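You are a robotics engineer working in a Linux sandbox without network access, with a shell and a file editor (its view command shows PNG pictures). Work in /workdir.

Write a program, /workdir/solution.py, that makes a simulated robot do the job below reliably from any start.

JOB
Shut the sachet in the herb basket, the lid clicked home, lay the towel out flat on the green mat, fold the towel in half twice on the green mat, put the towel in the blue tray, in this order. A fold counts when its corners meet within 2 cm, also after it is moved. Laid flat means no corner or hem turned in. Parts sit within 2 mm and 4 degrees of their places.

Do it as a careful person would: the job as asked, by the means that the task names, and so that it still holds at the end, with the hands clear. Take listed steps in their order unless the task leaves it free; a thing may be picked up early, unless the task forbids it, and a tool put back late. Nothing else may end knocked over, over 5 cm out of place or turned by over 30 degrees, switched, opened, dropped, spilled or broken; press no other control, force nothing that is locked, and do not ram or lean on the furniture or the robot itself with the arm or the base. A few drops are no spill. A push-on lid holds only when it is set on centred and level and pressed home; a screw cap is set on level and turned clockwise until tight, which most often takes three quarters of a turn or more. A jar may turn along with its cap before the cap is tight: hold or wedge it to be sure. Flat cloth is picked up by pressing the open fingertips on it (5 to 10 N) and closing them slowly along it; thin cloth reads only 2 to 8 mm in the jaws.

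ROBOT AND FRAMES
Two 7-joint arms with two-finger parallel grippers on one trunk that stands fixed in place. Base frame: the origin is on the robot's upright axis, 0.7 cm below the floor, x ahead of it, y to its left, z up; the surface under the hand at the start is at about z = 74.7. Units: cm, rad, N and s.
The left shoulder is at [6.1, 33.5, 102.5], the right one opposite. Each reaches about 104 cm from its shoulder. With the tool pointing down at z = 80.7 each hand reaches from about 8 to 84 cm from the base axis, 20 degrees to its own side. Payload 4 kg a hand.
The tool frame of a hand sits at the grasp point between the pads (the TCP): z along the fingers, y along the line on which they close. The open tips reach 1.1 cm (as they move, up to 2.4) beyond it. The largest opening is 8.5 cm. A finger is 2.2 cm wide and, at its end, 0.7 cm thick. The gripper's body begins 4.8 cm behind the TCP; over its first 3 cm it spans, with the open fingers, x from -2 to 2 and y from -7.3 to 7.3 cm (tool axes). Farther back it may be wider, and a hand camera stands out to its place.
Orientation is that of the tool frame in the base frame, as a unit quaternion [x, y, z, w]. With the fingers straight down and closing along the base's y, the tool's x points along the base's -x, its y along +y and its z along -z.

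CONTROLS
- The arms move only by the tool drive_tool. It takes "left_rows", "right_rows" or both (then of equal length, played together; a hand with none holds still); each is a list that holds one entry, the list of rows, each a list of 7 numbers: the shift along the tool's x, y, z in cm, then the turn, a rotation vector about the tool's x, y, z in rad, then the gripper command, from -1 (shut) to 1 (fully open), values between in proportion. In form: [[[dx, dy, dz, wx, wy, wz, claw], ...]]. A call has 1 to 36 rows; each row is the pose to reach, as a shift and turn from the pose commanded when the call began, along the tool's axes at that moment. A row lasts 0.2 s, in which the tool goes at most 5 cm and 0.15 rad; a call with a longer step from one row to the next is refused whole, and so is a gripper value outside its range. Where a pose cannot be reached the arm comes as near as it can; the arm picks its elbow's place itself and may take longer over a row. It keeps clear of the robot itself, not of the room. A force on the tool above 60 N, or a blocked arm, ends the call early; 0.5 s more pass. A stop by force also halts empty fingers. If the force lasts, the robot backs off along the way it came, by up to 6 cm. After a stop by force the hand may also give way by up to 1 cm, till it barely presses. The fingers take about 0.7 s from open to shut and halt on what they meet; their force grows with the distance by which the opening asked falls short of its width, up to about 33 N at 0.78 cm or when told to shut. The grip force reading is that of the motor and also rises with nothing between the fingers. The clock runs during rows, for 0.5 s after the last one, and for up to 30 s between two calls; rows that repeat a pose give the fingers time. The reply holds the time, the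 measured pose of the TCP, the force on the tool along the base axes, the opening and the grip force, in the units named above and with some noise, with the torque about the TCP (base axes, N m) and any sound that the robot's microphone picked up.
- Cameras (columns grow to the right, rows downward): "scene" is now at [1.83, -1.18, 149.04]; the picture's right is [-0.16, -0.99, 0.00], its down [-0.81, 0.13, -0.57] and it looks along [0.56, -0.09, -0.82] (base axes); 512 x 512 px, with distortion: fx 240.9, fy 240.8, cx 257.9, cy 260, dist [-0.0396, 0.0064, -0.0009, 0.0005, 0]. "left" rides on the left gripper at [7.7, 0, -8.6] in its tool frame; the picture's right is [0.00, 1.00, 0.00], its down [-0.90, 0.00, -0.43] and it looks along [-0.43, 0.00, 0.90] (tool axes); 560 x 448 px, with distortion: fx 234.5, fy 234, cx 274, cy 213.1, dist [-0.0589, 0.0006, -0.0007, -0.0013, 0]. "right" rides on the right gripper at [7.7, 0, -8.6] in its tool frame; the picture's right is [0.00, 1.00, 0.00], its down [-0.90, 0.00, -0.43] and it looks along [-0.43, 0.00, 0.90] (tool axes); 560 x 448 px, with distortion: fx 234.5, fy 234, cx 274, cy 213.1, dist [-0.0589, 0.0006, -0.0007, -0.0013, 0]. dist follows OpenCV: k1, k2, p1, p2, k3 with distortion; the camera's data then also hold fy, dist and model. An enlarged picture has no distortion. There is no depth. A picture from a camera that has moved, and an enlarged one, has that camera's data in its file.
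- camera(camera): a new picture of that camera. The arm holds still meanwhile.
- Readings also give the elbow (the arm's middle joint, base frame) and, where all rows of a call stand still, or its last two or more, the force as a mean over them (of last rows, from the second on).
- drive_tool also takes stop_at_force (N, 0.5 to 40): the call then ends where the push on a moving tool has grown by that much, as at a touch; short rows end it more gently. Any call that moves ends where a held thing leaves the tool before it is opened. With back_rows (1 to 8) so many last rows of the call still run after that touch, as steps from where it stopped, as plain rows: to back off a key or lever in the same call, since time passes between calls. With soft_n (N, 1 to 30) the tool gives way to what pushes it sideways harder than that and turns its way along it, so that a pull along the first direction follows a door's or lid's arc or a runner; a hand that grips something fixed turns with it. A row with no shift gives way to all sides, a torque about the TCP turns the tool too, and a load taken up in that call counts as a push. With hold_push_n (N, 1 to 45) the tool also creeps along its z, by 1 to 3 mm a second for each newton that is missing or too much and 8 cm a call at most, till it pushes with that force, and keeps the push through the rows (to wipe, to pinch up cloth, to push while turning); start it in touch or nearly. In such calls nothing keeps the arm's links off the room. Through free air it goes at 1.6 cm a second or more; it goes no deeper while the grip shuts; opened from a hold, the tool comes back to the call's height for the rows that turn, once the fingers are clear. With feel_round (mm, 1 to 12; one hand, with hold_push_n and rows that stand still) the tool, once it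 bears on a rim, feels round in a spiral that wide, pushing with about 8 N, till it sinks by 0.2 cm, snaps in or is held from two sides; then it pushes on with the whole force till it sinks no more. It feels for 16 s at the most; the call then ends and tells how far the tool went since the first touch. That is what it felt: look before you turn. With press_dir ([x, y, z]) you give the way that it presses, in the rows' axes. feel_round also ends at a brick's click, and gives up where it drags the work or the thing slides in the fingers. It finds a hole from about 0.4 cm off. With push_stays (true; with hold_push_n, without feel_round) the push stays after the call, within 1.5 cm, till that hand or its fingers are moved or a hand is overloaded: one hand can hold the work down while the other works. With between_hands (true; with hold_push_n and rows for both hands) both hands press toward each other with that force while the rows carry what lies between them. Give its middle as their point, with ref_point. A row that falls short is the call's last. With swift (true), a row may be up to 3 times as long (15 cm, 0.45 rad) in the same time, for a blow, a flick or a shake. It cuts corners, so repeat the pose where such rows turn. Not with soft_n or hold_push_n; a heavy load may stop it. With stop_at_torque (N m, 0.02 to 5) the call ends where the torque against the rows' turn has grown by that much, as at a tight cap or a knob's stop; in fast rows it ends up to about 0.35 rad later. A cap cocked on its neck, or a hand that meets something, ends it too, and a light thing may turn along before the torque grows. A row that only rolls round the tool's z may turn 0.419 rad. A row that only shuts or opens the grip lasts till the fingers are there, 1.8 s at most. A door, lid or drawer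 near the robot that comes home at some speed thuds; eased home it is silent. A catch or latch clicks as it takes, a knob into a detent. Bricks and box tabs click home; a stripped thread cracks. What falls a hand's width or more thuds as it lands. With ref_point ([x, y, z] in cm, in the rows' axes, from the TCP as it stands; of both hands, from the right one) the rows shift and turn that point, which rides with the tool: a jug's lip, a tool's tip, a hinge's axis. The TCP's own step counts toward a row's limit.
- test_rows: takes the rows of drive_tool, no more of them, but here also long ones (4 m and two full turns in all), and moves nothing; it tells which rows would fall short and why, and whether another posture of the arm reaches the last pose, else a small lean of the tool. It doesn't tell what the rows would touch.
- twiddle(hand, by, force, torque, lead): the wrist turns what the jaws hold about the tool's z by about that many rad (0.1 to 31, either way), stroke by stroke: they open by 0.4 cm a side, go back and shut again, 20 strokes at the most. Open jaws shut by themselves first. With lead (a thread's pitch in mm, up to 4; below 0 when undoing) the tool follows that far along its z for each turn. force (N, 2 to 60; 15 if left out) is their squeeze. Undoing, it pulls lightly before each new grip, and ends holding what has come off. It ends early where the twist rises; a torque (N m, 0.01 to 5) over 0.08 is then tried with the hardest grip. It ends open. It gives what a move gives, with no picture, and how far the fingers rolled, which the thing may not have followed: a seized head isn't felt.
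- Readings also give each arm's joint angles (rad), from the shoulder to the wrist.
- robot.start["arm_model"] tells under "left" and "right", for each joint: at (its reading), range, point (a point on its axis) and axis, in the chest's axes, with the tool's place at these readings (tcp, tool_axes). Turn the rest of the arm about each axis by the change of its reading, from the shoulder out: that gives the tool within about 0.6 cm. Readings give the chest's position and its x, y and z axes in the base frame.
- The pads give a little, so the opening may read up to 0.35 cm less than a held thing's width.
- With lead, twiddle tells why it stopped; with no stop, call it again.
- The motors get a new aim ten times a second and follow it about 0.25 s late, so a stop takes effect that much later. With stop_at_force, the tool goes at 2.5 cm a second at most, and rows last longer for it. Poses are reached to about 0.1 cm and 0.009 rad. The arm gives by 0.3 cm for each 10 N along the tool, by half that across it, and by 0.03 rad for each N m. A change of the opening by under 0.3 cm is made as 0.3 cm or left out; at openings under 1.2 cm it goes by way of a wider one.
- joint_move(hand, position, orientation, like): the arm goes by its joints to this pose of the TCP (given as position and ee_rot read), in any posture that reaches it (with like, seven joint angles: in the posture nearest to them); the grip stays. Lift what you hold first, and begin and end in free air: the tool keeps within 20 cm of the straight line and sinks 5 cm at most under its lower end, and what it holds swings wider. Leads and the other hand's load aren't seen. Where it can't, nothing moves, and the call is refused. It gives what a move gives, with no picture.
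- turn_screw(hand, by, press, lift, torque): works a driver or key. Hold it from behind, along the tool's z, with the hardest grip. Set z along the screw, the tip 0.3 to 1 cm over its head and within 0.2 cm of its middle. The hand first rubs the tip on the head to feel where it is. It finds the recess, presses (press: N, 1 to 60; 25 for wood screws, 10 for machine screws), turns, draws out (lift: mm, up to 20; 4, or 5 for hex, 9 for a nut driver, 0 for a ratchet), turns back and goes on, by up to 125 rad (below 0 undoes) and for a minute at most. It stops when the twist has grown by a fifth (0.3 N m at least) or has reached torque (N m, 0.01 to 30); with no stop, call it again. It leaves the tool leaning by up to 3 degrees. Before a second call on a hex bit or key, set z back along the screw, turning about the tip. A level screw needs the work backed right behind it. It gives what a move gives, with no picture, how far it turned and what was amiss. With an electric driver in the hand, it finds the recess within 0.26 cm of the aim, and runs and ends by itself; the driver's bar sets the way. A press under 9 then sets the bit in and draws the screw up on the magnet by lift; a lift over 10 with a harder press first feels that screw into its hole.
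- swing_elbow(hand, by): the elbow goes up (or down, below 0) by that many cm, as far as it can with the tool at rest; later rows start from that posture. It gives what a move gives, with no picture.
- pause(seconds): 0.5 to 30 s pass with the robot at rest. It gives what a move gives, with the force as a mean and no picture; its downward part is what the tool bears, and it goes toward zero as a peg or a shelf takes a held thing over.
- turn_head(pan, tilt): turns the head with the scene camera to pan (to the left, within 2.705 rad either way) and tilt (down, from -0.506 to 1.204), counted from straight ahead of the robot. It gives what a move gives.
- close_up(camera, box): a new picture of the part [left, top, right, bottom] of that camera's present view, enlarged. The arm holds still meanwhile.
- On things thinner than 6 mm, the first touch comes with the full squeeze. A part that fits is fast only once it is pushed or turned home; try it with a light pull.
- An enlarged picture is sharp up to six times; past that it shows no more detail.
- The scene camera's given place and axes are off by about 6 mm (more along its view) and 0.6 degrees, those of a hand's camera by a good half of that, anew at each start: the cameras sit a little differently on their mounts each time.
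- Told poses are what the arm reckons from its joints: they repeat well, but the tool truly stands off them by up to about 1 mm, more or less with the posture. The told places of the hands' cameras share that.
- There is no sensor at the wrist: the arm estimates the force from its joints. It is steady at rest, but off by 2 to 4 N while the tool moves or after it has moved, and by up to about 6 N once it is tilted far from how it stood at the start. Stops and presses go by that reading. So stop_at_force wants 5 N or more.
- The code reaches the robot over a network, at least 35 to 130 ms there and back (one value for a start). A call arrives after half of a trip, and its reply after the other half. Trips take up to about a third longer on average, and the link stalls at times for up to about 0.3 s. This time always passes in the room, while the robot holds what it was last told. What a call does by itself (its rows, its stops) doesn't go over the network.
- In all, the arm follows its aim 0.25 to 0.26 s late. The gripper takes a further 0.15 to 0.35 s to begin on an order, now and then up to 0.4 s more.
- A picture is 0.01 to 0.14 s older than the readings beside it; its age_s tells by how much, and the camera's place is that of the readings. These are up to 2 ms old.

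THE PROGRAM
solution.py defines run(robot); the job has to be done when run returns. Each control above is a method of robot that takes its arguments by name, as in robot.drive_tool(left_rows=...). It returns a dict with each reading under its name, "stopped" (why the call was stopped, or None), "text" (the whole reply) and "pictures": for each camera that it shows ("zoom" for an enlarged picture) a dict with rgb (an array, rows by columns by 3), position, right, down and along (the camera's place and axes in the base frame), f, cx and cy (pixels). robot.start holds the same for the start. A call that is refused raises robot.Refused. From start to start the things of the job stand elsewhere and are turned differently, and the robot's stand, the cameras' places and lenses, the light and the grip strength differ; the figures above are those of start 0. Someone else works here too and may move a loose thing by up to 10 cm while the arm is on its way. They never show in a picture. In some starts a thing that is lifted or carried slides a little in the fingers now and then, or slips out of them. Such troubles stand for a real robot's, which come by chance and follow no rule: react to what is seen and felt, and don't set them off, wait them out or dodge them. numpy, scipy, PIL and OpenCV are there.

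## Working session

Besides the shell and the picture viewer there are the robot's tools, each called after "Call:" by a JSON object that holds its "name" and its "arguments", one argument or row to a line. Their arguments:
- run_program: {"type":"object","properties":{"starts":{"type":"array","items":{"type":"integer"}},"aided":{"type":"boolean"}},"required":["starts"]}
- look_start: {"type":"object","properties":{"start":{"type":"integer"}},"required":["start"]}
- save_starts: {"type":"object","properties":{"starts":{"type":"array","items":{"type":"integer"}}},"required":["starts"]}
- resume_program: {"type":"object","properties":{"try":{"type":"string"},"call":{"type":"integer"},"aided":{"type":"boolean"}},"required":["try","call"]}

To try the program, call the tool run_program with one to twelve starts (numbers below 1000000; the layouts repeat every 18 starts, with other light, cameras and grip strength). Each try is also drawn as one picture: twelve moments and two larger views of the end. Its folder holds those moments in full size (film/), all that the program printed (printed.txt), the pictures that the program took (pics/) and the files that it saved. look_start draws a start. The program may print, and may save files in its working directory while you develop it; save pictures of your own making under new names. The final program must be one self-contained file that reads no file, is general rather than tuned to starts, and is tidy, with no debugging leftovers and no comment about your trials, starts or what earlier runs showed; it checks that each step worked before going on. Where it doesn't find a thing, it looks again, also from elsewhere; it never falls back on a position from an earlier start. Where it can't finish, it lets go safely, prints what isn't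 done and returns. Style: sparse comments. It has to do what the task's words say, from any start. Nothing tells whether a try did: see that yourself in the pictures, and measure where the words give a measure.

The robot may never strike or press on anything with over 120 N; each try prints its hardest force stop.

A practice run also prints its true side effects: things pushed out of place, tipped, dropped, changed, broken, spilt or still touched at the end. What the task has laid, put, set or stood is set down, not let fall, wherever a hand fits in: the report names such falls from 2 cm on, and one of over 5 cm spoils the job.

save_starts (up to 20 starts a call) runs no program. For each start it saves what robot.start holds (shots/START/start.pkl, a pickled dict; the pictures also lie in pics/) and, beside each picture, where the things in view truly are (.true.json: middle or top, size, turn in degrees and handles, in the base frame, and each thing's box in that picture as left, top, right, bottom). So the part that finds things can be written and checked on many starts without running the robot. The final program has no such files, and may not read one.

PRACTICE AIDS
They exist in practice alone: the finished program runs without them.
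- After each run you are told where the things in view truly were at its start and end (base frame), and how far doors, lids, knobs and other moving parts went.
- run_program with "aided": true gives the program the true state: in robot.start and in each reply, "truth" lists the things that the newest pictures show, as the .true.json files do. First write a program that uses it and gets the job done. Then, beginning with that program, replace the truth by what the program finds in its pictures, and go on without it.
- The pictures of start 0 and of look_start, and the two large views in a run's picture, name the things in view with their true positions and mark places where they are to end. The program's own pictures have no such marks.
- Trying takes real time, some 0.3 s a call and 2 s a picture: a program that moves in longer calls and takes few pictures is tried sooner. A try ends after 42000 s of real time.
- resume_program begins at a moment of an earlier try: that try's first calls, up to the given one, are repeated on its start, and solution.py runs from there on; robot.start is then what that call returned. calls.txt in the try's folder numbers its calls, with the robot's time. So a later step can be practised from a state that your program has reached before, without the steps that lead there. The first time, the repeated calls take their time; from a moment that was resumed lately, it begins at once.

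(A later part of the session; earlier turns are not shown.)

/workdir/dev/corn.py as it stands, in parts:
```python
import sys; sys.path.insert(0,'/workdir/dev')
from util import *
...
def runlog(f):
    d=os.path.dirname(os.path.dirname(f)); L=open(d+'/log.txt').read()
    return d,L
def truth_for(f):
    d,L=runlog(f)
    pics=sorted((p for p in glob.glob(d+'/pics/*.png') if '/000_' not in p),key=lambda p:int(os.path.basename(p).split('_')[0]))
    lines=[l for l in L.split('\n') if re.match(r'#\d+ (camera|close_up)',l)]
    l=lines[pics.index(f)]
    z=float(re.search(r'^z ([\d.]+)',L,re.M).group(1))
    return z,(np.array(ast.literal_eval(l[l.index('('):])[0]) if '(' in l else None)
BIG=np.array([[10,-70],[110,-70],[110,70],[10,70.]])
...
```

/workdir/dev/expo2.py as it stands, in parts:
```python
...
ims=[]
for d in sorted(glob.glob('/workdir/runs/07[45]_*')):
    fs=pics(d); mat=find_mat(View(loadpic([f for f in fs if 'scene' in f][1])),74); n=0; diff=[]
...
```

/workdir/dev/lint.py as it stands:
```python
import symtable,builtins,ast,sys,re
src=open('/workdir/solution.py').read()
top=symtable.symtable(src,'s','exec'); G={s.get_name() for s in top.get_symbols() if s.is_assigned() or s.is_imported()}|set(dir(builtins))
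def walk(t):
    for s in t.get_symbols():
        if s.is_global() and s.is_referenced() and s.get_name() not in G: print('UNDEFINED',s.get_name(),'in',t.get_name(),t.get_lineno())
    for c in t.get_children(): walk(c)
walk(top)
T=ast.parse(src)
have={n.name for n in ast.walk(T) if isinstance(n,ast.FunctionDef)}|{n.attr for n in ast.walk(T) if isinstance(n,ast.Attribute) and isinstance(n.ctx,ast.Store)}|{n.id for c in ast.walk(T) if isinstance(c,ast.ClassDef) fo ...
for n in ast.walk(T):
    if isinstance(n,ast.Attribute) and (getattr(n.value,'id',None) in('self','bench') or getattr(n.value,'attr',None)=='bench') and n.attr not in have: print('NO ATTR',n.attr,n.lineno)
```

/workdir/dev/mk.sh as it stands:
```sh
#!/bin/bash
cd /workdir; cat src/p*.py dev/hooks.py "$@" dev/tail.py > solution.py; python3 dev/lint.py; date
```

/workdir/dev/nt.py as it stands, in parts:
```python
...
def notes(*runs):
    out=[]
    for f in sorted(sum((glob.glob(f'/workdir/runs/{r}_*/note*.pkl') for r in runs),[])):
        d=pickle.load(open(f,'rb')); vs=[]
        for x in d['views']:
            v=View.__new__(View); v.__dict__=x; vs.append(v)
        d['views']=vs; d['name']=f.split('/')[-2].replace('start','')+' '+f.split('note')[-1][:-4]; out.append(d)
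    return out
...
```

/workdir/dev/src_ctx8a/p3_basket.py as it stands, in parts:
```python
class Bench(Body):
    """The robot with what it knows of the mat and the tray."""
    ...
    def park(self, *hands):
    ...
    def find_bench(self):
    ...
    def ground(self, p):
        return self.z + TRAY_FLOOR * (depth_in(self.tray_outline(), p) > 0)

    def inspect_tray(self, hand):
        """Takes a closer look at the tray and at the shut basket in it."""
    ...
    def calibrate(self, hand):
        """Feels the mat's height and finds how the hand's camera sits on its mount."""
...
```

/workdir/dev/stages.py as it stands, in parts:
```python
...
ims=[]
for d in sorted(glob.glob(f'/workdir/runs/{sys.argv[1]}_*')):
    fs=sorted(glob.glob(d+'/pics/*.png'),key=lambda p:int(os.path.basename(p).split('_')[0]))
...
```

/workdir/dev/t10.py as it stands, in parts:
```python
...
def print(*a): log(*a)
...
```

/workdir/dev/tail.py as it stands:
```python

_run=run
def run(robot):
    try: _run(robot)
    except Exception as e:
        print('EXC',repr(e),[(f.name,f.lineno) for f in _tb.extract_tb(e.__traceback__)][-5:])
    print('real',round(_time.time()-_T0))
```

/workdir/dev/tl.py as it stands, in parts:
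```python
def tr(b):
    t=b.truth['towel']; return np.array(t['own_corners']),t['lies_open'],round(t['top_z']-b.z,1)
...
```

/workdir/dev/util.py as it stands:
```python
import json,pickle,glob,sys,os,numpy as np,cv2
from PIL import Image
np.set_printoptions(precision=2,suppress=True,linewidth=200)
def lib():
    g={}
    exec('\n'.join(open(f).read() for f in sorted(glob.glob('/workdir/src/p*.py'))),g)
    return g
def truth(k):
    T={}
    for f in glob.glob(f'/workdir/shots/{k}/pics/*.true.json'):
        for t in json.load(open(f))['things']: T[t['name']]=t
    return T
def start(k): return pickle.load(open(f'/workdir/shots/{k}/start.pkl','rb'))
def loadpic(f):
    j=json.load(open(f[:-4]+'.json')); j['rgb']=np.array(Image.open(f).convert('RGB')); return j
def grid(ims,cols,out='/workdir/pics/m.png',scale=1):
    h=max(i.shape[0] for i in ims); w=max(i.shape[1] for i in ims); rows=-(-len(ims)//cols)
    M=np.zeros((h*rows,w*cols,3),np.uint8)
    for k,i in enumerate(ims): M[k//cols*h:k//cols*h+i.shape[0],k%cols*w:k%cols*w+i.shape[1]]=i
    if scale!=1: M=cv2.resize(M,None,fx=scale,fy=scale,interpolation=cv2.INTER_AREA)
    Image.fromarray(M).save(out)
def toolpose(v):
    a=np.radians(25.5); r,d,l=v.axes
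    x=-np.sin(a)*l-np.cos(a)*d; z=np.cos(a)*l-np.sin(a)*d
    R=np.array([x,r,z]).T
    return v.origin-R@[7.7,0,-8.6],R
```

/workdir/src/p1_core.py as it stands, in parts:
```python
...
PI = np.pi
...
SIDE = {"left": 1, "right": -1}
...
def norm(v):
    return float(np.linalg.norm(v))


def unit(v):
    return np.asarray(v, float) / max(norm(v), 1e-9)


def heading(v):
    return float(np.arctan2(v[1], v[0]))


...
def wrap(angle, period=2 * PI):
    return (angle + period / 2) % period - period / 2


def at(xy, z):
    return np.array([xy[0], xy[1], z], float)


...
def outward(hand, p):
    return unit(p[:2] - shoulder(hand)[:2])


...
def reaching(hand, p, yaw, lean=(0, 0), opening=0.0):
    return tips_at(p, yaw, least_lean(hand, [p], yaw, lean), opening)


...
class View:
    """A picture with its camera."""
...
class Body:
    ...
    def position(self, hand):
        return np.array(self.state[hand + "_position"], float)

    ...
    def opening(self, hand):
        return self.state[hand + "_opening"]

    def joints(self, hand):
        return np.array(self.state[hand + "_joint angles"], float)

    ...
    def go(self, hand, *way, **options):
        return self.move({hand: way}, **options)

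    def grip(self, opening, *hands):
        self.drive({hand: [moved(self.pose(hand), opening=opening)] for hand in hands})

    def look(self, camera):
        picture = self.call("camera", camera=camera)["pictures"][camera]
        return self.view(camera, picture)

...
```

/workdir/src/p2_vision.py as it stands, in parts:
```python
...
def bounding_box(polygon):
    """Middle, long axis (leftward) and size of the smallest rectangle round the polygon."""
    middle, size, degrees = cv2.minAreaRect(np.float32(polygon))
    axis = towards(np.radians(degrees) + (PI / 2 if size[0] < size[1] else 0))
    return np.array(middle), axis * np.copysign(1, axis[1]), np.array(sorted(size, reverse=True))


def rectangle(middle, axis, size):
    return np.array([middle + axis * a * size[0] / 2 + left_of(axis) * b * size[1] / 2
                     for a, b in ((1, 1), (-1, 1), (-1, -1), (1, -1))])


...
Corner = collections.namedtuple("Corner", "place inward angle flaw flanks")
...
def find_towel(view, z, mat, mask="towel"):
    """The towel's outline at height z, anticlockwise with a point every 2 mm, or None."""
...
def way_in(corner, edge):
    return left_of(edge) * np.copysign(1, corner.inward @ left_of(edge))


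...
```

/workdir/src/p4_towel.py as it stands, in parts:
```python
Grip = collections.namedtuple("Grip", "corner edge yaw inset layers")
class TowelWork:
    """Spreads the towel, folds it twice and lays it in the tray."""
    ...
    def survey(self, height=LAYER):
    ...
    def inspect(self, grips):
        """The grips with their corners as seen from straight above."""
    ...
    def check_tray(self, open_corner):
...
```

View /workdir/pics/m.png

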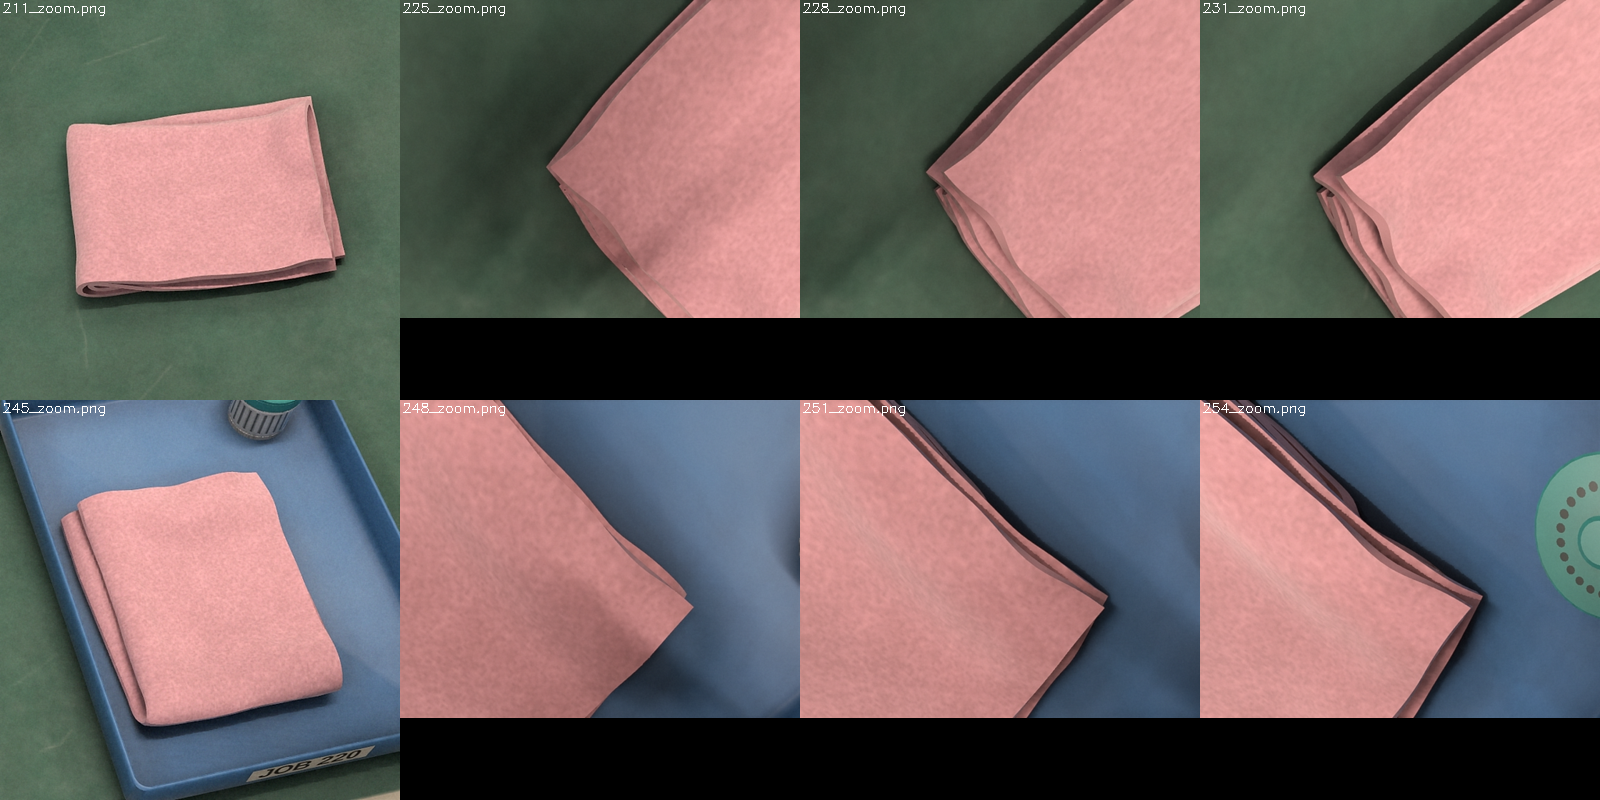

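```bash
cd /workdir; cat > dev/ends.py <<'E'
ENDS={
'076_start129':[[47.2, -26.0, 77.2], [46.4, -26.5, 75.2], [46.6, -27.6, 75.1], [47.1, -26.6, 74.6]],
'076_start134':[[42.5, -35.7, 76.3], [40.9, -36.3, 75.2], [41.6, -35.7, 74.4], [42.4, -36.1, 74.0]],
'076_start136':[[41.0, -11.1, 77.7], [40.6, -11.5, 76.5], [40.8, -12.5, 76.1], [41.5, -10.7, 75.8]],
'076_start137':[[46.3, -39.8, 75.7], [46.6, -38.9, 76.9], [45.8, -38.6, 74.8], [46.3, -39.6, 74.8]],
'076_start138':[[47.8, -40.7, 77.0], [48.2, -40.1, 75.7], [47.1, -39.2, 75.7], [47.3, -39.8, 75.1]],
'076_start139':[[41.6, -28.0, 75.0], [42.8, -28.0, 74.5], [42.3, -27.6, 76.5], [41.9, -27.1, 75.4]],
'076_start140':[[34.8, -20.7, 76.0], [34.7, -20.6, 75.4], [35.4, -21.3, 77.5], [33.8, -21.1, 76.1]],
'076_start141':[[38.6, -43.6, 76.6], [38.0, -43.3, 75.4], [38.4, -43.7, 74.9], [39.3, -42.9, 74.6]],
'076_start142':[[65.2, -45.5, 75.8], [64.0, -45.2, 75.7], [64.0, -46.1, 77.7], [65.0, -45.8, 76.4]],
'076_start143':[[50.3, -40.2, 75.0], [49.1, -40.5, 74.8], [49.4, -40.7, 76.9], [50.3, -40.4, 75.6]],
'076_start144':[[53.3, -40.4, 73.8], [52.0, -41.2, 73.7], [52.4, -41.8, 75.7], [53.4, -41.1, 74.3]],
'076_start145':[[39.8, -22.3, 76.5], [39.3, -22.5, 75.2], [39.5, -23.4, 75.1], [40.4, -22.2, 74.6]],
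'078_start1046':[[48.9, -43.6, 76.5], [48.9, -43.0, 75.0], [48.7, -41.3, 75.7], [48.3, -41.9, 74.8]],
'078_start2307':[[47.0, -27.4, 75.2], [46.9, -27.3, 75.7], [47.4, -26.6, 74.0], [46.5, -26.9, 74.4]],
'078_start5008':[[51.5, -35.7, 74.2], [52.4, -35.3, 74.5], [52.3, -35.4, 75.2], [52.2, -36.0, 75.8]],
'078_start17753':[[51.2, -59.3, 74.3], [51.2, -58.2, 74.3], [51.9, -58.8, 76.3], [51.4, -59.3, 75.0]],
'078_start40326':[[47.5, -36.1, 75.3], [47.9, -35.1, 74.7], [47.6, -35.8, 76.7], [47.5, -37.0, 75.3]],
'078_start88891':[[59.4, -41.6, 76.0], [58.4, -41.8, 75.5], [58.8, -41.8, 77.9], [59.3, -41.7, 76.6]],
'078_start123452':[[41.4, -35.5, 75.7], [42.3, -35.8, 75.1], [41.9, -35.4, 77.1], [41.6, -35.5, 76.3]],
'078_start250011':[[48.4, -41.1, 75.6], [48.9, -40.3, 76.0], [49.0, -40.6, 76.6], [48.6, -41.5, 77.2]],
'078_start404038':[[41.8, -11.5, 73.9], [40.9, -12.0, 74.4], [41.0, -11.5, 74.8], [41.1, -12.2, 75.8]],
'078_start611111':[[45.6, -38.2, 74.1], [46.9, -39.4, 74.2], [46.1, -39.5, 75.0], [45.9, -39.4, 75.8]],
'078_start777774':[[30.6, -25.4, 77.4], [29.8, -25.1, 75.8], [30.2, -25.6, 75.4], [31.1, -25.8, 75.0]],
'078_start999985':[[41.8, -26.8, 77.6], [41.3, -26.8, 76.5], [41.8, -26.9, 75.7], [42.7, -26.7, 75.2]],
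}
E
cat > dev/wid.py <<'E'
import sys; sys.path.insert(0,'/workdir/dev')
from corn import *
from ends import ENDS
def pics(d): return sorted((p for p in glob.glob(d+'/pics/*.png') if '/000_' not in p),key=lambda p:int(os.path.basename(p).split('_')[0]))
cases=[]
for r,C in ENDS.items():
    fs=pics('/workdir/runs/'+r); f=[b for a,b in zip(fs,fs[1:]) if 'scene' in a and 'zoom' in b][-1]
    C=np.array(C); cases.append((f,C[:,2].min()-0.7,C))
for d in sorted(sum((glob.glob(f'/workdir/runs/{r}_*') for r in ('064','068','069','072','073')),[])):
    if not os.path.exists(d+'/log.txt'): continue
    L=open(d+'/log.txt').read().split('\n'); fs=pics(d); k=-1; last=None
    z=float(re.search(r'^z ([\d.]+)','\n'.join(L),re.M).group(1))
    for l in L:
        if re.match(r'#\d+ (camera|close_up)',l): k+=1; cl=l
        if l.startswith(('>> F1','>> F2')): last=None
        if l.startswith('>> T') and last is None and k<len(fs) and '(' in cl:
            last=1; cases.append((fs[k],z,np.array(ast.literal_eval(cl[cl.index('('):])[0])))
rows=[]
for f,z,C in cases:
    v=View(loadpic(f)); o=find_towel(v,z+2.0,BIG)
    if o is None: continue
    box=bounding_box(o); place,a,b,_=sorted(rectangle(*box),key=lambda p:norm(p-C.mean(0)[:2]))
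    s,l=unit(a-place),unit(b-place)
    near=o[(o-place)@l<6]
    Cs=(C[:,:2]-place)@s; Cl=(C[:,:2]-place)@l; o_=np.argsort(C[:,2]); Cs,Cl=Cs[o_],Cl[o_]
    gap=max(norm((p-q)[:2]) for p in C for q in C)
    rows.append((f.split('/')[-3]+' '+f.split('/')[-1][:3],gap,np.ptp(Cs),np.ptp(Cl),box[2][1],np.ptp(near@s),box[2][0],Cs-Cs.min(),Cl-Cl.min(),s@unit(place-v.origin[:2])))
pickle.dump(rows,open('/tmp/wid.pkl','wb'))
R=[r for r in rows if r[1]<4]
print(len(R))
for r in sorted(R,key=lambda r:-r[1])[:22]: print('%-22s gap %.2f lat %.2f lon %.2f | w %.1f wend %.1f len %.1f'%r[:7],r[7].round(1),r[8].round(1),'%.1f'%r[9])
A=np.array([r[1:7] for r in R]); print(A.mean(0),A.std(0)); print(np.corrcoef(A.T))
print(np.sort(A[:,3])[-20:])
E
python3 dev/wid.py
```

```text
121
073_start95 219        gap 2.83 lat 0.83 lon 2.70 | w 15.6 wend 15.0 len 20.4 [0.7 0.8 0.6 0. ] [0.1 0.  1.  2.7] 1.0
069_start74 197        gap 2.52 lat 2.51 lon 1.23 | w 16.7 wend 16.0 len 21.3 [0.5 2.5 1.9 0. ] [0.8 1.  0.  1.2] -0.6
078_start1046 245      gap 2.31 lat 2.29 lon 0.66 | w 16.4 wend 16.4 len 20.0 [1.7 0.6 2.3 0. ] [0.7 0.  0.3 0. ] -0.6
072_start100 204       gap 2.24 lat 2.24 lon 1.02 | w 16.1 wend 16.1 len 21.4 [0.5 0.5 2.2 0. ] [1.  0.  0.1 0.2] -0.5
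064_start57 196        gap 2.24 lat 0.50 lon 2.19 | w 16.0 wend 16.0 len 21.3 [0.1 0.1 0.5 0. ] [2.2 1.2 0.  2. ] 0.7
072_start81 452        gap 2.14 lat 1.71 lon 1.29 | w 16.0 wend 15.0 len 21.0 [0.  1.7 0.6 0.7] [1.3 0.  0.3 0.5] -0.6
064_start56 299        gap 2.06 lat 0.90 lon 1.86 | w 15.7 wend 14.8 len 21.4 [0.  0.3 0.9 0.2] [1.9 0.9 0.  1.3] -0.6
072_start108 280       gap 2.01 lat 0.47 lon 1.97 | w 15.9 wend 15.9 len 20.8 [0.4 0.5 0.4 0. ] [1.4 1.3 0.  2. ] -0.5
078_start40326 234     gap 1.94 lat 0.76 lon 1.79 | w 16.5 wend 16.3 len 19.9 [0.  0.2 0.8 0.2] [1.8 0.7 0.  1. ] 1.0
076_start136 461       gap 1.93 lat 1.59 lon 1.10 | w 15.8 wend 15.8 len 20.1 [0.  1.6 0.6 0.3] [1.1 0.  0.  0.5] 0.5
064_start50 196        gap 1.91 lat 1.27 lon 1.46 | w 15.7 wend 15.5 len 20.3 [0.  0.6 0.  1.3] [1.5 0.3 0.4 0. ] 0.6
072_start102 250       gap 1.90 lat 1.90 lon 1.44 | w 15.9 wend 15.9 len 20.2 [1.1 0.7 0.  1.9] [1.4 0.4 0.1 0. ] 0.7
069_start85 194        gap 1.89 lat 0.62 lon 1.78 | w 15.8 wend 15.8 len 20.4 [0.2 0.4 0.6 0. ] [1.4 0.7 0.  1.8] 0.7
068_start62 360        gap 1.89 lat 1.54 lon 1.39 | w 16.1 wend 16.0 len 20.5 [1.3 0.1 0.  1.5] [1.4 0.5 0.  0.6] 0.8
069_start79 446        gap 1.84 lat 1.32 lon 1.32 | w 15.8 wend 15.2 len 21.2 [0.  1.3 0.  0.1] [1.3 0.  0.2 0.1] -0.5
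069_start76 565        gap 1.81 lat 1.03 lon 1.71 | w 15.3 wend 15.3 len 21.5 [0.6 1.  0.6 0. ] [1.5 0.8 0.  1.7] -0.4
064_start52 235        gap 1.80 lat 0.44 lon 1.75 | w 15.3 wend 14.7 len 22.2 [0.  0.2 0.4 0. ] [1.7 0.8 0.  1.2] -0.4
069_start83 374        gap 1.80 lat 0.46 lon 1.79 | w 16.3 wend 16.3 len 21.6 [0.  0.5 0.4 0.2] [1.5 0.4 0.  1.8] 0.6
069_start76 366        gap 1.78 lat 1.42 lon 1.09 | w 15.8 wend 15.8 len 21.5 [1.2 1.4 0.8 0. ] [1.1 0.  0.5 1.1] -0.3
072_start101 226       gap 1.77 lat 0.47 lon 1.77 | w 16.0 wend 16.0 len 21.5 [0.  0.4 0.4 0.5] [1.6 0.6 0.  1.8] 0.5
068_start71 352        gap 1.77 lat 1.33 lon 1.32 | w 15.7 wend 15.6 len 20.8 [0.9 1.3 0.8 0. ] [1.3 0.2 0.  1.3] -0.5
078_start611111 252    gap 1.77 lat 0.95 lon 1.54 | w 15.5 wend 15.2 len 21.3 [0.1 1.  0.2 0. ] [1.5 0.  0.1 0.3] 0.5
[ 1.49  0.93  1.23 15.85 15.55 20.72] [0.34 0.43 0.33 0.5  0.6  0.65]
[[ 1.    0.49  0.64  0.2   0.24  0.16]
 [ 0.49  1.   -0.24  0.22  0.25 -0.06]
 [ 0.64 -0.24  1.    0.03  0.09  0.23]
 [ 0.2   0.22  0.03  1.    0.85 -0.19]
 [ 0.24  0.25  0.09  0.85  1.   -0.26]
 [ 0.16 -0.06  0.23 -0.19 -0.26  1.  ]]
[16.37 16.39 16.39 16.41 16.44 16.44 16.55 16.6  16.64 16.67 16.71 16.71 16.74 16.75 16.77 16.84 16.86 17.03 17.31 17.81]
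```

```bash
cd /workdir; grep -n "^TRAY\|^BASKET\|^LID_SEAT\|^PARTS" -A1 src/p2_vision.py | cut -c1-160; sed -n '/^def way_in/,/^$/p;/^def edges_of/,/^$/p;/^def rectangle/,/^$/p;/^def depth_in/,/^$/p' src/p2_vision.py; cat dev/jt.py | head -20; grep -h -A1 ">> J" runs/072_*/log.txt | grep ">> J" | paste - - | cut -c1-110 | head -26; grep -h "tray err" runs/07[23]_*/log.txt | head -12; python3 - <<'E'
import json,glob
for f in glob.glob('/workdir/shots/0/pics/*scene*.true.json'):
    for t in json.load(open(f))['things']:
        if 'tray' in t['name'] or 'basket' in t['name']: print({k:v for k,v in t.items() if k!='box'})
E
```

```text
3:TRAY_SIZE, TRAY_RIM, TRAY_FLOOR = np.array([36.0, 26.0]), 3.5, 0.4
4:BASKET_HEIGHT, LID_SEAT = 4.4, 3.6
5-PROFILES = {  # (radius, height over the foot) of what makes a part's outline
def depth_in(polygon, p):
    return cv2.pointPolygonTest(np.float32(polygon), (float(p[0]), float(p[1])), True)

def rectangle(middle, axis, size):
    return np.array([middle + axis * a * size[0] / 2 + left_of(axis) * b * size[1] / 2
                     for a, b in ((1, 1), (-1, 1), (-1, -1), (1, -1))])

def way_in(corner, edge):
    return left_of(edge) * np.copysign(1, corner.inward @ left_of(edge))

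def edges_of(corner):
    """The ways in which the outline leaves the corner, onward and back."""
    return [towards(heading(corner.inward) + side * min(corner.angle, 1.75) / 2) for side in (-1, 1)]

import re,glob,sys,numpy as np
np.set_printoptions(precision=2,suppress=True,linewidth=200)
R=[]
for f in sorted(sum((glob.glob(f'runs/{r}_*/log.txt') for r in sys.argv[1:]),[])):
    J=[]
    for l in open(f):
        v=[float(x) for x in re.findall(r'-?\d+\.\d*',l)]
        if l.startswith('>> F1'): J=[]
        if l.startswith('>> J'): J.append(v)
        if l.startswith('>> o'): o=v
        if l.startswith('>> T') and len(J)>=2:
            t=[v[0],v[1],v[3],v[4],v[6],v[7],v[9]]; R.append((f.split('/')[1],J[-2],J[-1],t,o[0])); J=[]
A=np.array([[r[1],r[2],r[3]] for r in R])
print('K2 K3 K0 (out, along) max')
for i,n in enumerate(('before tap','after tap','tray')):
    D=A[:,i,2:4]-A[:,i,4:6]
    print(n,A[:,i].mean(0),A[:,i].std(0),'D',D.mean(0),D.std(0))
for i,j in((0,1),(1,2)):
    d=A[:,j]-A[:,i]; D=d[:,2:4]-d[:,4:6]; print(i,j,d.mean(0),d.std(0),'D',D.mean(0),D.std(0))
print(len(R), np.corrcoef(A[:,1,3]-A[:,1,5],A[:,2,3]-A[:,2,5])[0,1],np.corrcoef(A[:,0,3]-A[:,0,5],A[:,2,3]-A[:,2,5])[0,1])
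>> J (1.7 0.3)(0.4 0.3)(0.0 0.2) 1.7	>> J (1.7 0.1)(0.3 0.3)(0.0 0.1) 1.7
>> J (0.2 0.2)(0.0 0.7)(-0.3 -0.3) 1.0	>> J (0.2 0.2)(0.0 0.6)(-0.4 -0.3) 1.0
>> J (0.2 0.1)(-0.0 0.6)(0.4 -0.5) 1.2	>> J (0.3 0.1)(0.2 0.6)(0.5 -0.5) 1.2
>> J (0.0 -0.4)(0.1 0.3)(0.0 -0.7) 1.0	>> J (0.1 -0.4)(0.1 0.1)(-0.1 -0.9) 1.0
>> J (0.5 1.0)(-0.2 0.9)(1.5 0.7) 1.7	>> J (0.7 0.6)(-0.2 0.7)(1.5 0.6) 1.7
>> J (0.7 -0.5)(-0.2 -0.5)(-0.4 -1.1) 1.2	>> J (0.6 -0.0)(-0.3 0.1)(-0.7 -0.3) 1.3
>> J (0.0 0.5)(0.5 1.0)(1.4 -0.1) 1.5	>> J (0.1 0.5)(0.4 0.9)(1.3 -0.1) 1.4
>> J (-0.1 -0.1)(0.2 0.4)(1.0 -0.5) 1.2	>> J (0.1 -0.2)(0.2 0.3)(1.0 -0.6) 1.2
>> J (0.6 0.6)(1.1 1.2)(1.5 0.2) 1.6	>> J (0.7 0.4)(1.0 0.8)(1.4 0.0) 1.4
>> J (0.4 -0.3)(-0.2 0.1)(0.1 -0.7) 0.9	>> J (0.3 -0.2)(-0.3 0.1)(0.0 -0.5) 0.7
>> J (0.1 -0.2)(-0.2 0.0)(0.3 -1.0) 1.1	>> J (0.2 -0.4)(-0.1 -0.1)(0.3 -1.1) 1.1
>> J (0.5 -0.1)(0.1 -0.2)(0.3 -0.5) 0.6	>> J (0.5 -0.4)(0.1 -0.4)(0.2 -0.6) 0.6
>> J (-0.2 0.1)(-0.2 0.7)(0.0 -0.5) 1.3	>> J (-0.1 -0.1)(-0.1 0.2)(0.0 -0.6) 0.8
>> J (0.1 0.6)(0.4 1.0)(0.6 0.0) 1.0	>> J (0.2 0.5)(0.4 0.8)(0.6 -0.1) 0.9
>> J (0.6 0.7)(-0.1 0.4)(0.8 0.0) 1.0	>> J (0.6 0.2)(-0.1 0.3)(0.8 -0.3) 1.1
>> J (0.9 0.1)(0.1 0.3)(-0.0 -0.1) 1.0	>> J (1.0 -0.0)(0.1 0.1)(-0.0 -0.1) 1.0
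>> J (0.1 0.3)(0.3 0.6)(0.5 -0.4) 0.9	>> J (0.2 -0.0)(0.0 0.3)(0.4 -0.3) 0.7
>> J (0.1 0.9)(0.1 1.0)(0.9 0.2) 1.1	>> J (0.2 0.4)(0.0 0.4)(0.9 0.0) 0.9
>> J (0.0 0.3)(0.1 0.6)(-0.2 -0.5) 1.1	>> J (-0.0 -0.2)(0.0 0.1)(-0.3 -0.6) 0.8
>> J (0.4 0.7)(0.2 1.1)(0.5 0.5) 1.1	>> J (0.4 0.8)(0.2 1.1)(0.4 0.6) 1.1
>> J (0.2 0.7)(-0.2 0.4)(0.0 0.3) 0.7	>> J (0.4 0.4)(-0.3 0.3)(-0.1 0.2) 0.7
>> J (0.1 0.9)(0.6 1.4)(1.2 0.9) 1.5	>> J (0.2 0.8)(0.6 1.1)(1.1 0.8) 1.4
>> J (0.1 0.9)(0.3 0.8)(0.5 0.3) 0.9	>> J (0.2 0.4)(0.3 0.5)(0.5 0.2) 0.6
>> J (1.0 0.4)(0.1 0.7)(0.5 0.5) 1.1	>> J (1.1 0.3)(0.2 0.5)(0.4 0.3) 1.2
tray err [-0.12 -0.02] [-0.06 -0.06]
tray err [-0.14 -0.01] [-0.04 -0.03]
tray err [-0.05 -0.  ] [ 0.08 -0.04]
tray err [-0.09 -0.  ] [ 0.08 -0.04]
tray err [-0.24  0.12] [-0.06  0.13]
tray err [-0.26  0.15] [-0.07  0.15]
tray err [-0.21  0.29] [-0.1   0.24]
tray err [-0.25  0.29] [-0.11  0.24]
tray err [0.17 0.09] [0.2  0.15]
tray err [-0.06  0.08] [0.01 0.14]
tray err [-0.18 -0.02] [ 0.04 -0.02]
tray err [-0.18 -0.03] [ 0.05 -0.04]
{'name': 'basket lid', 'centre': [61.1, -29.1, 76.5], 'size': [5.5, 5.5, 2.7], 'yaw': -93.0, 'tilt': 0, 'foot_top_z': [75.1, 77.8]}
{'name': 'return tray', 'top': [48.0, -36.0, 75.1], 'size': [25.4, 35.4], 'yaw': -93.0}
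{'name': 'blue tray', 'centre': [48.0, -36.0, 76.5], 'size': [26.0, 36.0, 3.5], 'yaw': -93.0, 'tilt': 0, 'foot_top_z': [74.7, 78.2]}
{'name': 'herb basket', 'centre': [60.8, -44.3, 77.3], 'size': [5.4, 5.4, 4.4], 'yaw': -93.0, 'tilt': 0, 'foot_top_z': [75.1, 79.5]}
```

```bash
cd /workdir; cat > dev/t14.py <<'E'
def setup(robot):
    b=Bench(robot); b.look('scene'); b.z=b.truth['green mat']['top'][2]
    b.asked={h:b.opening(h) for h in SIDE}
    b.postures={h:b.joints(h) for h in SIDE}
    b.park(); b.find_bench(); b.calibrate('right'); b.park(); b.look('scene'); b.basket=np.array(b.truth['basket lid']['centre']); b.inspect_tray('right'); return b
def show(b,tag,M):
    b.look('scene'); C=tr(b)[0][b.K]; print(tag,''.join('(%.1f %.1f %.1f)'%(*((C[k]-b.C0)[:2]@M),C[k,2]-C[1,2]) for k in (1,2,3,0)),'h %.1f'%max(norm((a-c)[:2]) for a in C for c in C),'3d %.1f'%max(norm(a-c) for a in C for c in C)); return C
def tap(self, hand, corner, edge, deep, inset=1.1):
    bench, way = self.bench, -way_in(corner, edge)
    ahead = heading(outward(hand, corner.place))
    yaw = ahead + wrap(heading(way) - ahead, PI)
    corner = self.inspect({hand: Grip(corner, edge, yaw, 0, 4)})[hand].corner
    above, ready, beside, home = (
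        reaching(hand, at(corner.place + inset * edge + s * way, bench.ground(corner.place) + h), yaw)
        for s, h in ((1.8, 9), (1.8, 4.5), (1.8, 0.6), (-deep, 0.6)))
    bench.grip(0, hand)
    bench.go(hand, above, ready)
    bench.go(hand, beside, step=0.5, stop_at_force=8)
    if bench.position(hand)[2] < beside[2] + 0.3:
        bench.go(hand, home, beside, step=0.5, stop_at_force=10)
    else: print('blocked')
    bench.go(hand, above)
    return corner
def run(robot):
    b=setup(robot); w=TowelWork(b); o=w.survey(2.0); C=tr(b)[0]; k=int(C[:,2].argmax())
    b.K=w.K={0:[0,3,2,1],1:[1,2,3,0],2:[2,1,0,3],3:[3,0,1,2]}[k]
    place,a,c,_=sorted(rectangle(*bounding_box(o)),key=lambda p:norm(p-C.mean(0)[:2]))
    s,l=unit(a-place),unit(c-place); M=np.array([s,l]).T; b.C0=C[b.K[1]]
    corner=Corner(place,unit(s+l),PI/2,0,None); show(b,'T',M)
    for name,edge,deep in PLAN:
        corner=tap(w,'right',corner,{'lat':l,'lon':s}[name],deep,edge); show(b,f'{name} {edge} {deep}',M)
    w.check_tray(place)
PLAN=[('lat',1.1,0.5),('lat',1.1,1.0),('lat',2.0,1.5),('lon',1.1,1.0)]
E
dev/mk.sh dev/tl.py dev/t14.py; tail -1 runs/078_start1046/calls.txt; tail -1 runs/078_start40326/calls.txt
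```

```text
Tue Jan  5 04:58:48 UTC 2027
222 387.3 s drive_tool
212 368.9 s drive_tool
```

Call:
{"name": "resume_program", "arguments": {
  "try": "078_start1046",
  "call": 222,
  "aided": true
}}

```text
start 1046: the program ran to its end; ended at 462 s after 61 calls; force stops 0; side effects: none; picture: runs/079_start1046/film.png
truly, at the start (base frame, cm): herb sachet middle [55.7, -39.2, 76.1], turned -91.0 degrees; basket lid middle [55.6, -31.4, 75.8], turned -91.0 degrees; towel middle [41.4, 19.9, 76.2], its own corners [[53.0, 18.3, 74.5], [46.6, 11.0, 74.4], [43.9, 13.1, 76.9], [40.5, 34.1, 74.4]], 27% lying open; green mat top [61.2, -12.0, 74.1], turned -91.0 degrees; return tray top [42.7, -38.6, 74.5], turned -91.0 degrees; blue tray middle [42.7, -38.6, 75.8], turned -91.0 degrees; herb basket middle [55.7, -46.6, 76.7], turned -91.0 degrees
truly, at the end (base frame, cm): herb sachet middle [55.9, -47.2, 76.5], turned -93.0 degrees; basket lid middle [55.7, -47.1, 79.4], turned -93.0 degrees; towel middle [39.9, -35.1, 75.8], its own corners [[49.3, -41.6, 76.2], [49.3, -41.0, 74.8], [49.2, -39.6, 75.7], [48.8, -40.2, 74.8]], 27% lying open; green mat top [61.2, -12.0, 74.1], turned -91.0 degrees; return tray top [42.7, -38.7, 74.5], turned -91.0 degrees; herb basket middle [55.7, -47.1, 76.7], turned -92.0 degrees; blue tray middle [42.7, -38.7, 75.8], turned -91.0 degrees; torn diaphragm middle [66.8, -80.2, 75.1], turned -91.0 degrees; pump head middle [55.6, -89.7, 80.9], turned -91.0 degrees
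T (0.0 0.0 0.0)(0.6 -0.4 0.9)(-1.1 -0.6 0.2)(-1.7 -0.7 1.7) h 2.3 3d 2.5
lat 1.1 0.5 (-0.1 -0.0 0.0)(0.6 -0.6 0.9)(-0.8 -0.7 0.0)(-1.4 -0.5 1.5) h 2.0 3d 2.1
lat 1.1 1.0 (0.5 -0.3 0.0)(1.1 -0.8 0.9)(-0.3 -1.0 0.0)(-0.8 -0.8 1.2) h 1.9 3d 1.9
lat 2.0 1.5 (1.8 -0.5 0.0)(2.4 -1.1 0.8)(1.0 -1.5 0.0)(0.5 -1.3 1.0) h 1.9 3d 1.9
lon 1.1 1.0 (1.7 -0.4 0.0)(2.3 -0.8 0.9)(0.9 -1.0 0.0)(0.3 -1.0 1.4) h 2.0 3d 2.1
real 757
```

```bash
cd /workdir; sed -i "s/^PLAN=.*/PLAN=[('lon',1.1,0.7),('lat',1.1,0.7),('lon',1.1,0.7),('lat',1.1,0.7)]/; s/^    w.check_tray(place)//" dev/t14.py; dev/mk.sh dev/tl.py dev/t14.py; tail -1 runs/076_start144/calls.txt
```

```text
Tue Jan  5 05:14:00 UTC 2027
199 333.1 s drive_tool
```

Call:
{"name": "resume_program", "arguments": {
  "try": "078_start40326",
  "call": 212,
  "aided": true
}}

```text
start 40326: the program ran to its end; ended at 435 s after 49 calls; force stops 0; side effects: none; picture: runs/080_start40326/film.png
truly, at the start (base frame, cm): herb sachet middle [46.9, -44.9, 76.0], turned 143.0 degrees; basket lid middle [53.3, -49.4, 75.8], turned 143.0 degrees; towel middle [44.7, 14.6, 76.2], its own corners [[56.0, 16.6, 74.3], [50.7, 7.1, 74.3], [49.8, 9.5, 77.4], [41.0, 28.4, 74.3]], 27% lying open; green mat top [67.0, -8.7, 74.0], turned -84.0 degrees; return tray top [54.8, -34.6, 74.4], turned 143.0 degrees; blue tray middle [54.8, -34.6, 75.8], turned 143.0 degrees; herb basket middle [40.8, -40.6, 76.6], turned 143.0 degrees
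truly, at the end (base frame, cm): herb sachet middle [41.4, -40.8, 76.4], turned 142.0 degrees; basket lid middle [41.2, -40.7, 79.4], turned 142.0 degrees; towel middle [58.8, -32.9, 75.7], its own corners [[48.6, -36.8, 75.3], [48.1, -35.8, 74.7], [48.3, -36.7, 76.6], [47.9, -37.7, 75.4]], 26% lying open; green mat top [67.0, -8.7, 74.0], turned -84.0 degrees; return tray top [54.9, -34.6, 74.4], turned 144.0 degrees; herb basket middle [41.2, -40.7, 76.6], turned 142.0 degrees; blue tray middle [54.9, -34.6, 75.8], turned 144.0 degrees
T (0.0 0.0 0.0)(0.2 -1.0 0.6)(0.8 -1.8 0.6)(0.2 -0.7 2.0) h 1.9 3d 2.1
lon 1.1 0.7 (0.0 0.0 0.0)(0.3 -1.0 0.6)(0.8 -1.7 0.4)(0.2 -0.8 1.9) h 1.9 3d 2.1
lat 1.1 0.7 (0.3 -0.3 0.0)(1.2 -1.0 0.5)(1.4 -2.1 0.6)(0.9 -1.0 1.9) h 2.1 3d 2.2
lon 1.1 0.7 (0.4 -0.4 0.0)(0.9 -1.0 0.6)(1.4 -1.8 0.5)(0.7 -1.0 1.9) h 1.8 3d 2.0
lat 1.1 0.7 (0.6 -0.5 0.0)(1.5 -1.0 0.6)(1.5 -2.1 0.7)(1.2 -1.1 1.9) h 1.9 3d 2.1
real 738
```

Call:
{"name": "resume_program", "arguments": {
  "try": "076_start144",
  "call": 199,
  "aided": true
}}

```text
start 144: the program ran to its end; ended at 405 s after 49 calls; force stops 0; side effects: none; picture: runs/081_start144/film.png
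truly, at the start (base frame, cm): herb sachet middle [60.9, -36.9, 75.1], turned -93.0 degrees; basket lid middle [61.1, -29.1, 74.8], turned -93.0 degrees; towel middle [52.4, 12.3, 75.4], its own corners [[62.6, 17.8, 76.0], [58.8, 6.2, 73.4], [58.5, 8.3, 73.9], [40.7, 23.3, 73.4]], 26% lying open; green mat top [67.2, -9.8, 73.1], turned -93.0 degrees; return tray top [48.0, -36.0, 73.5], turned -93.0 degrees; blue tray middle [48.0, -36.0, 74.8], turned -93.0 degrees; herb basket middle [60.8, -44.3, 75.7], turned -93.0 degrees
truly, at the end (base frame, cm): herb sachet middle [61.1, -44.4, 75.5], turned -92.0 degrees; basket lid middle [61.1, -44.4, 78.4], turned -94.0 degrees; towel middle [44.6, -33.2, 74.7], its own corners [[53.5, -39.9, 73.8], [52.0, -41.2, 73.7], [52.5, -41.2, 75.4], [53.3, -40.8, 74.1]], 26% lying open; green mat top [67.2, -9.8, 73.1], turned -93.0 degrees; return tray top [48.0, -36.0, 73.5], turned -93.0 degrees; herb basket middle [61.1, -44.4, 75.7], turned -93.0 degrees; blue tray middle [48.0, -36.0, 74.8], turned -93.0 degrees; pump head middle [59.7, -87.4, 79.9], turned -93.0 degrees
T (0.0 0.0 0.0)(1.0 -1.2 0.1)(0.3 -1.4 0.6)(-0.5 -0.5 2.0) h 1.7 3d 2.5
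lon 1.1 0.7 (-0.0 0.2 0.0)(0.9 -1.1 0.1)(0.3 -1.2 0.5)(-0.7 -0.4 2.0) h 1.7 3d 2.6
lat 1.1 0.7 (-0.1 0.1 0.0)(1.1 -1.3 0.1)(0.4 -1.4 0.5)(-0.1 -0.4 1.7) h 1.8 3d 2.2
lon 1.1 0.7 (-0.0 0.1 0.0)(1.2 -1.2 0.0)(0.4 -1.2 0.4)(-0.4 -0.3 1.8) h 1.7 3d 2.5
lat 1.1 0.7 (0.0 0.0 0.0)(1.5 -1.3 0.1)(0.6 -1.2 0.4)(0.1 -0.5 1.7) h 2.0 3d 2.3
real 630
```

```bash
cd /workdir; cat src/p*.py > solution.py; cmp solution.py dev/final_v5.py && cmp solution.py runs/078_start1046/solution.py && echo same; cat > dev/stages2.py <<'E'
import sys; sys.path.insert(0,'/workdir/dev')
from util import *
ims=[]
for d in sorted(glob.glob(f'/workdir/runs/{sys.argv[1]}_*'),key=lambda d:int(d.split('start')[1])):
    fs=sorted(glob.glob(d+'/pics/*.png'),key=lambda p:int(os.path.basename(p).split('_')[0]))[3:]
    z=[b for a,b in zip(fs,fs[1:]) if 'scene' in a and 'zoom' in b]
    first=next(i for i,f in enumerate(fs) if 'left' in f and i>8)
    f=[f for f in fs[:first] if 'right' in f][-1]
    parts=[Image.open(f).convert('RGB').crop((170,40,390,260))]+[Image.open(f).convert('RGB') for f in z[-4:]]
    for im in parts:
        im=np.array(im.resize((180,180),Image.LANCZOS)); cv2.putText(im,d.split('start')[1],(2,12),0,0.45,(255,255,255),1); ims.append(im)
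grid(ims,10)
E
python3 dev/stages2.py 078; python3 -c "print([s%18 for s in (3002,7017,15010,31013,62010,93007,180014,360015,540016,720017,810000,900001)])"
```

```text
same
[14, 15, 16, 17, 0, 1, 14, 15, 16, 17, 0, 1]
```

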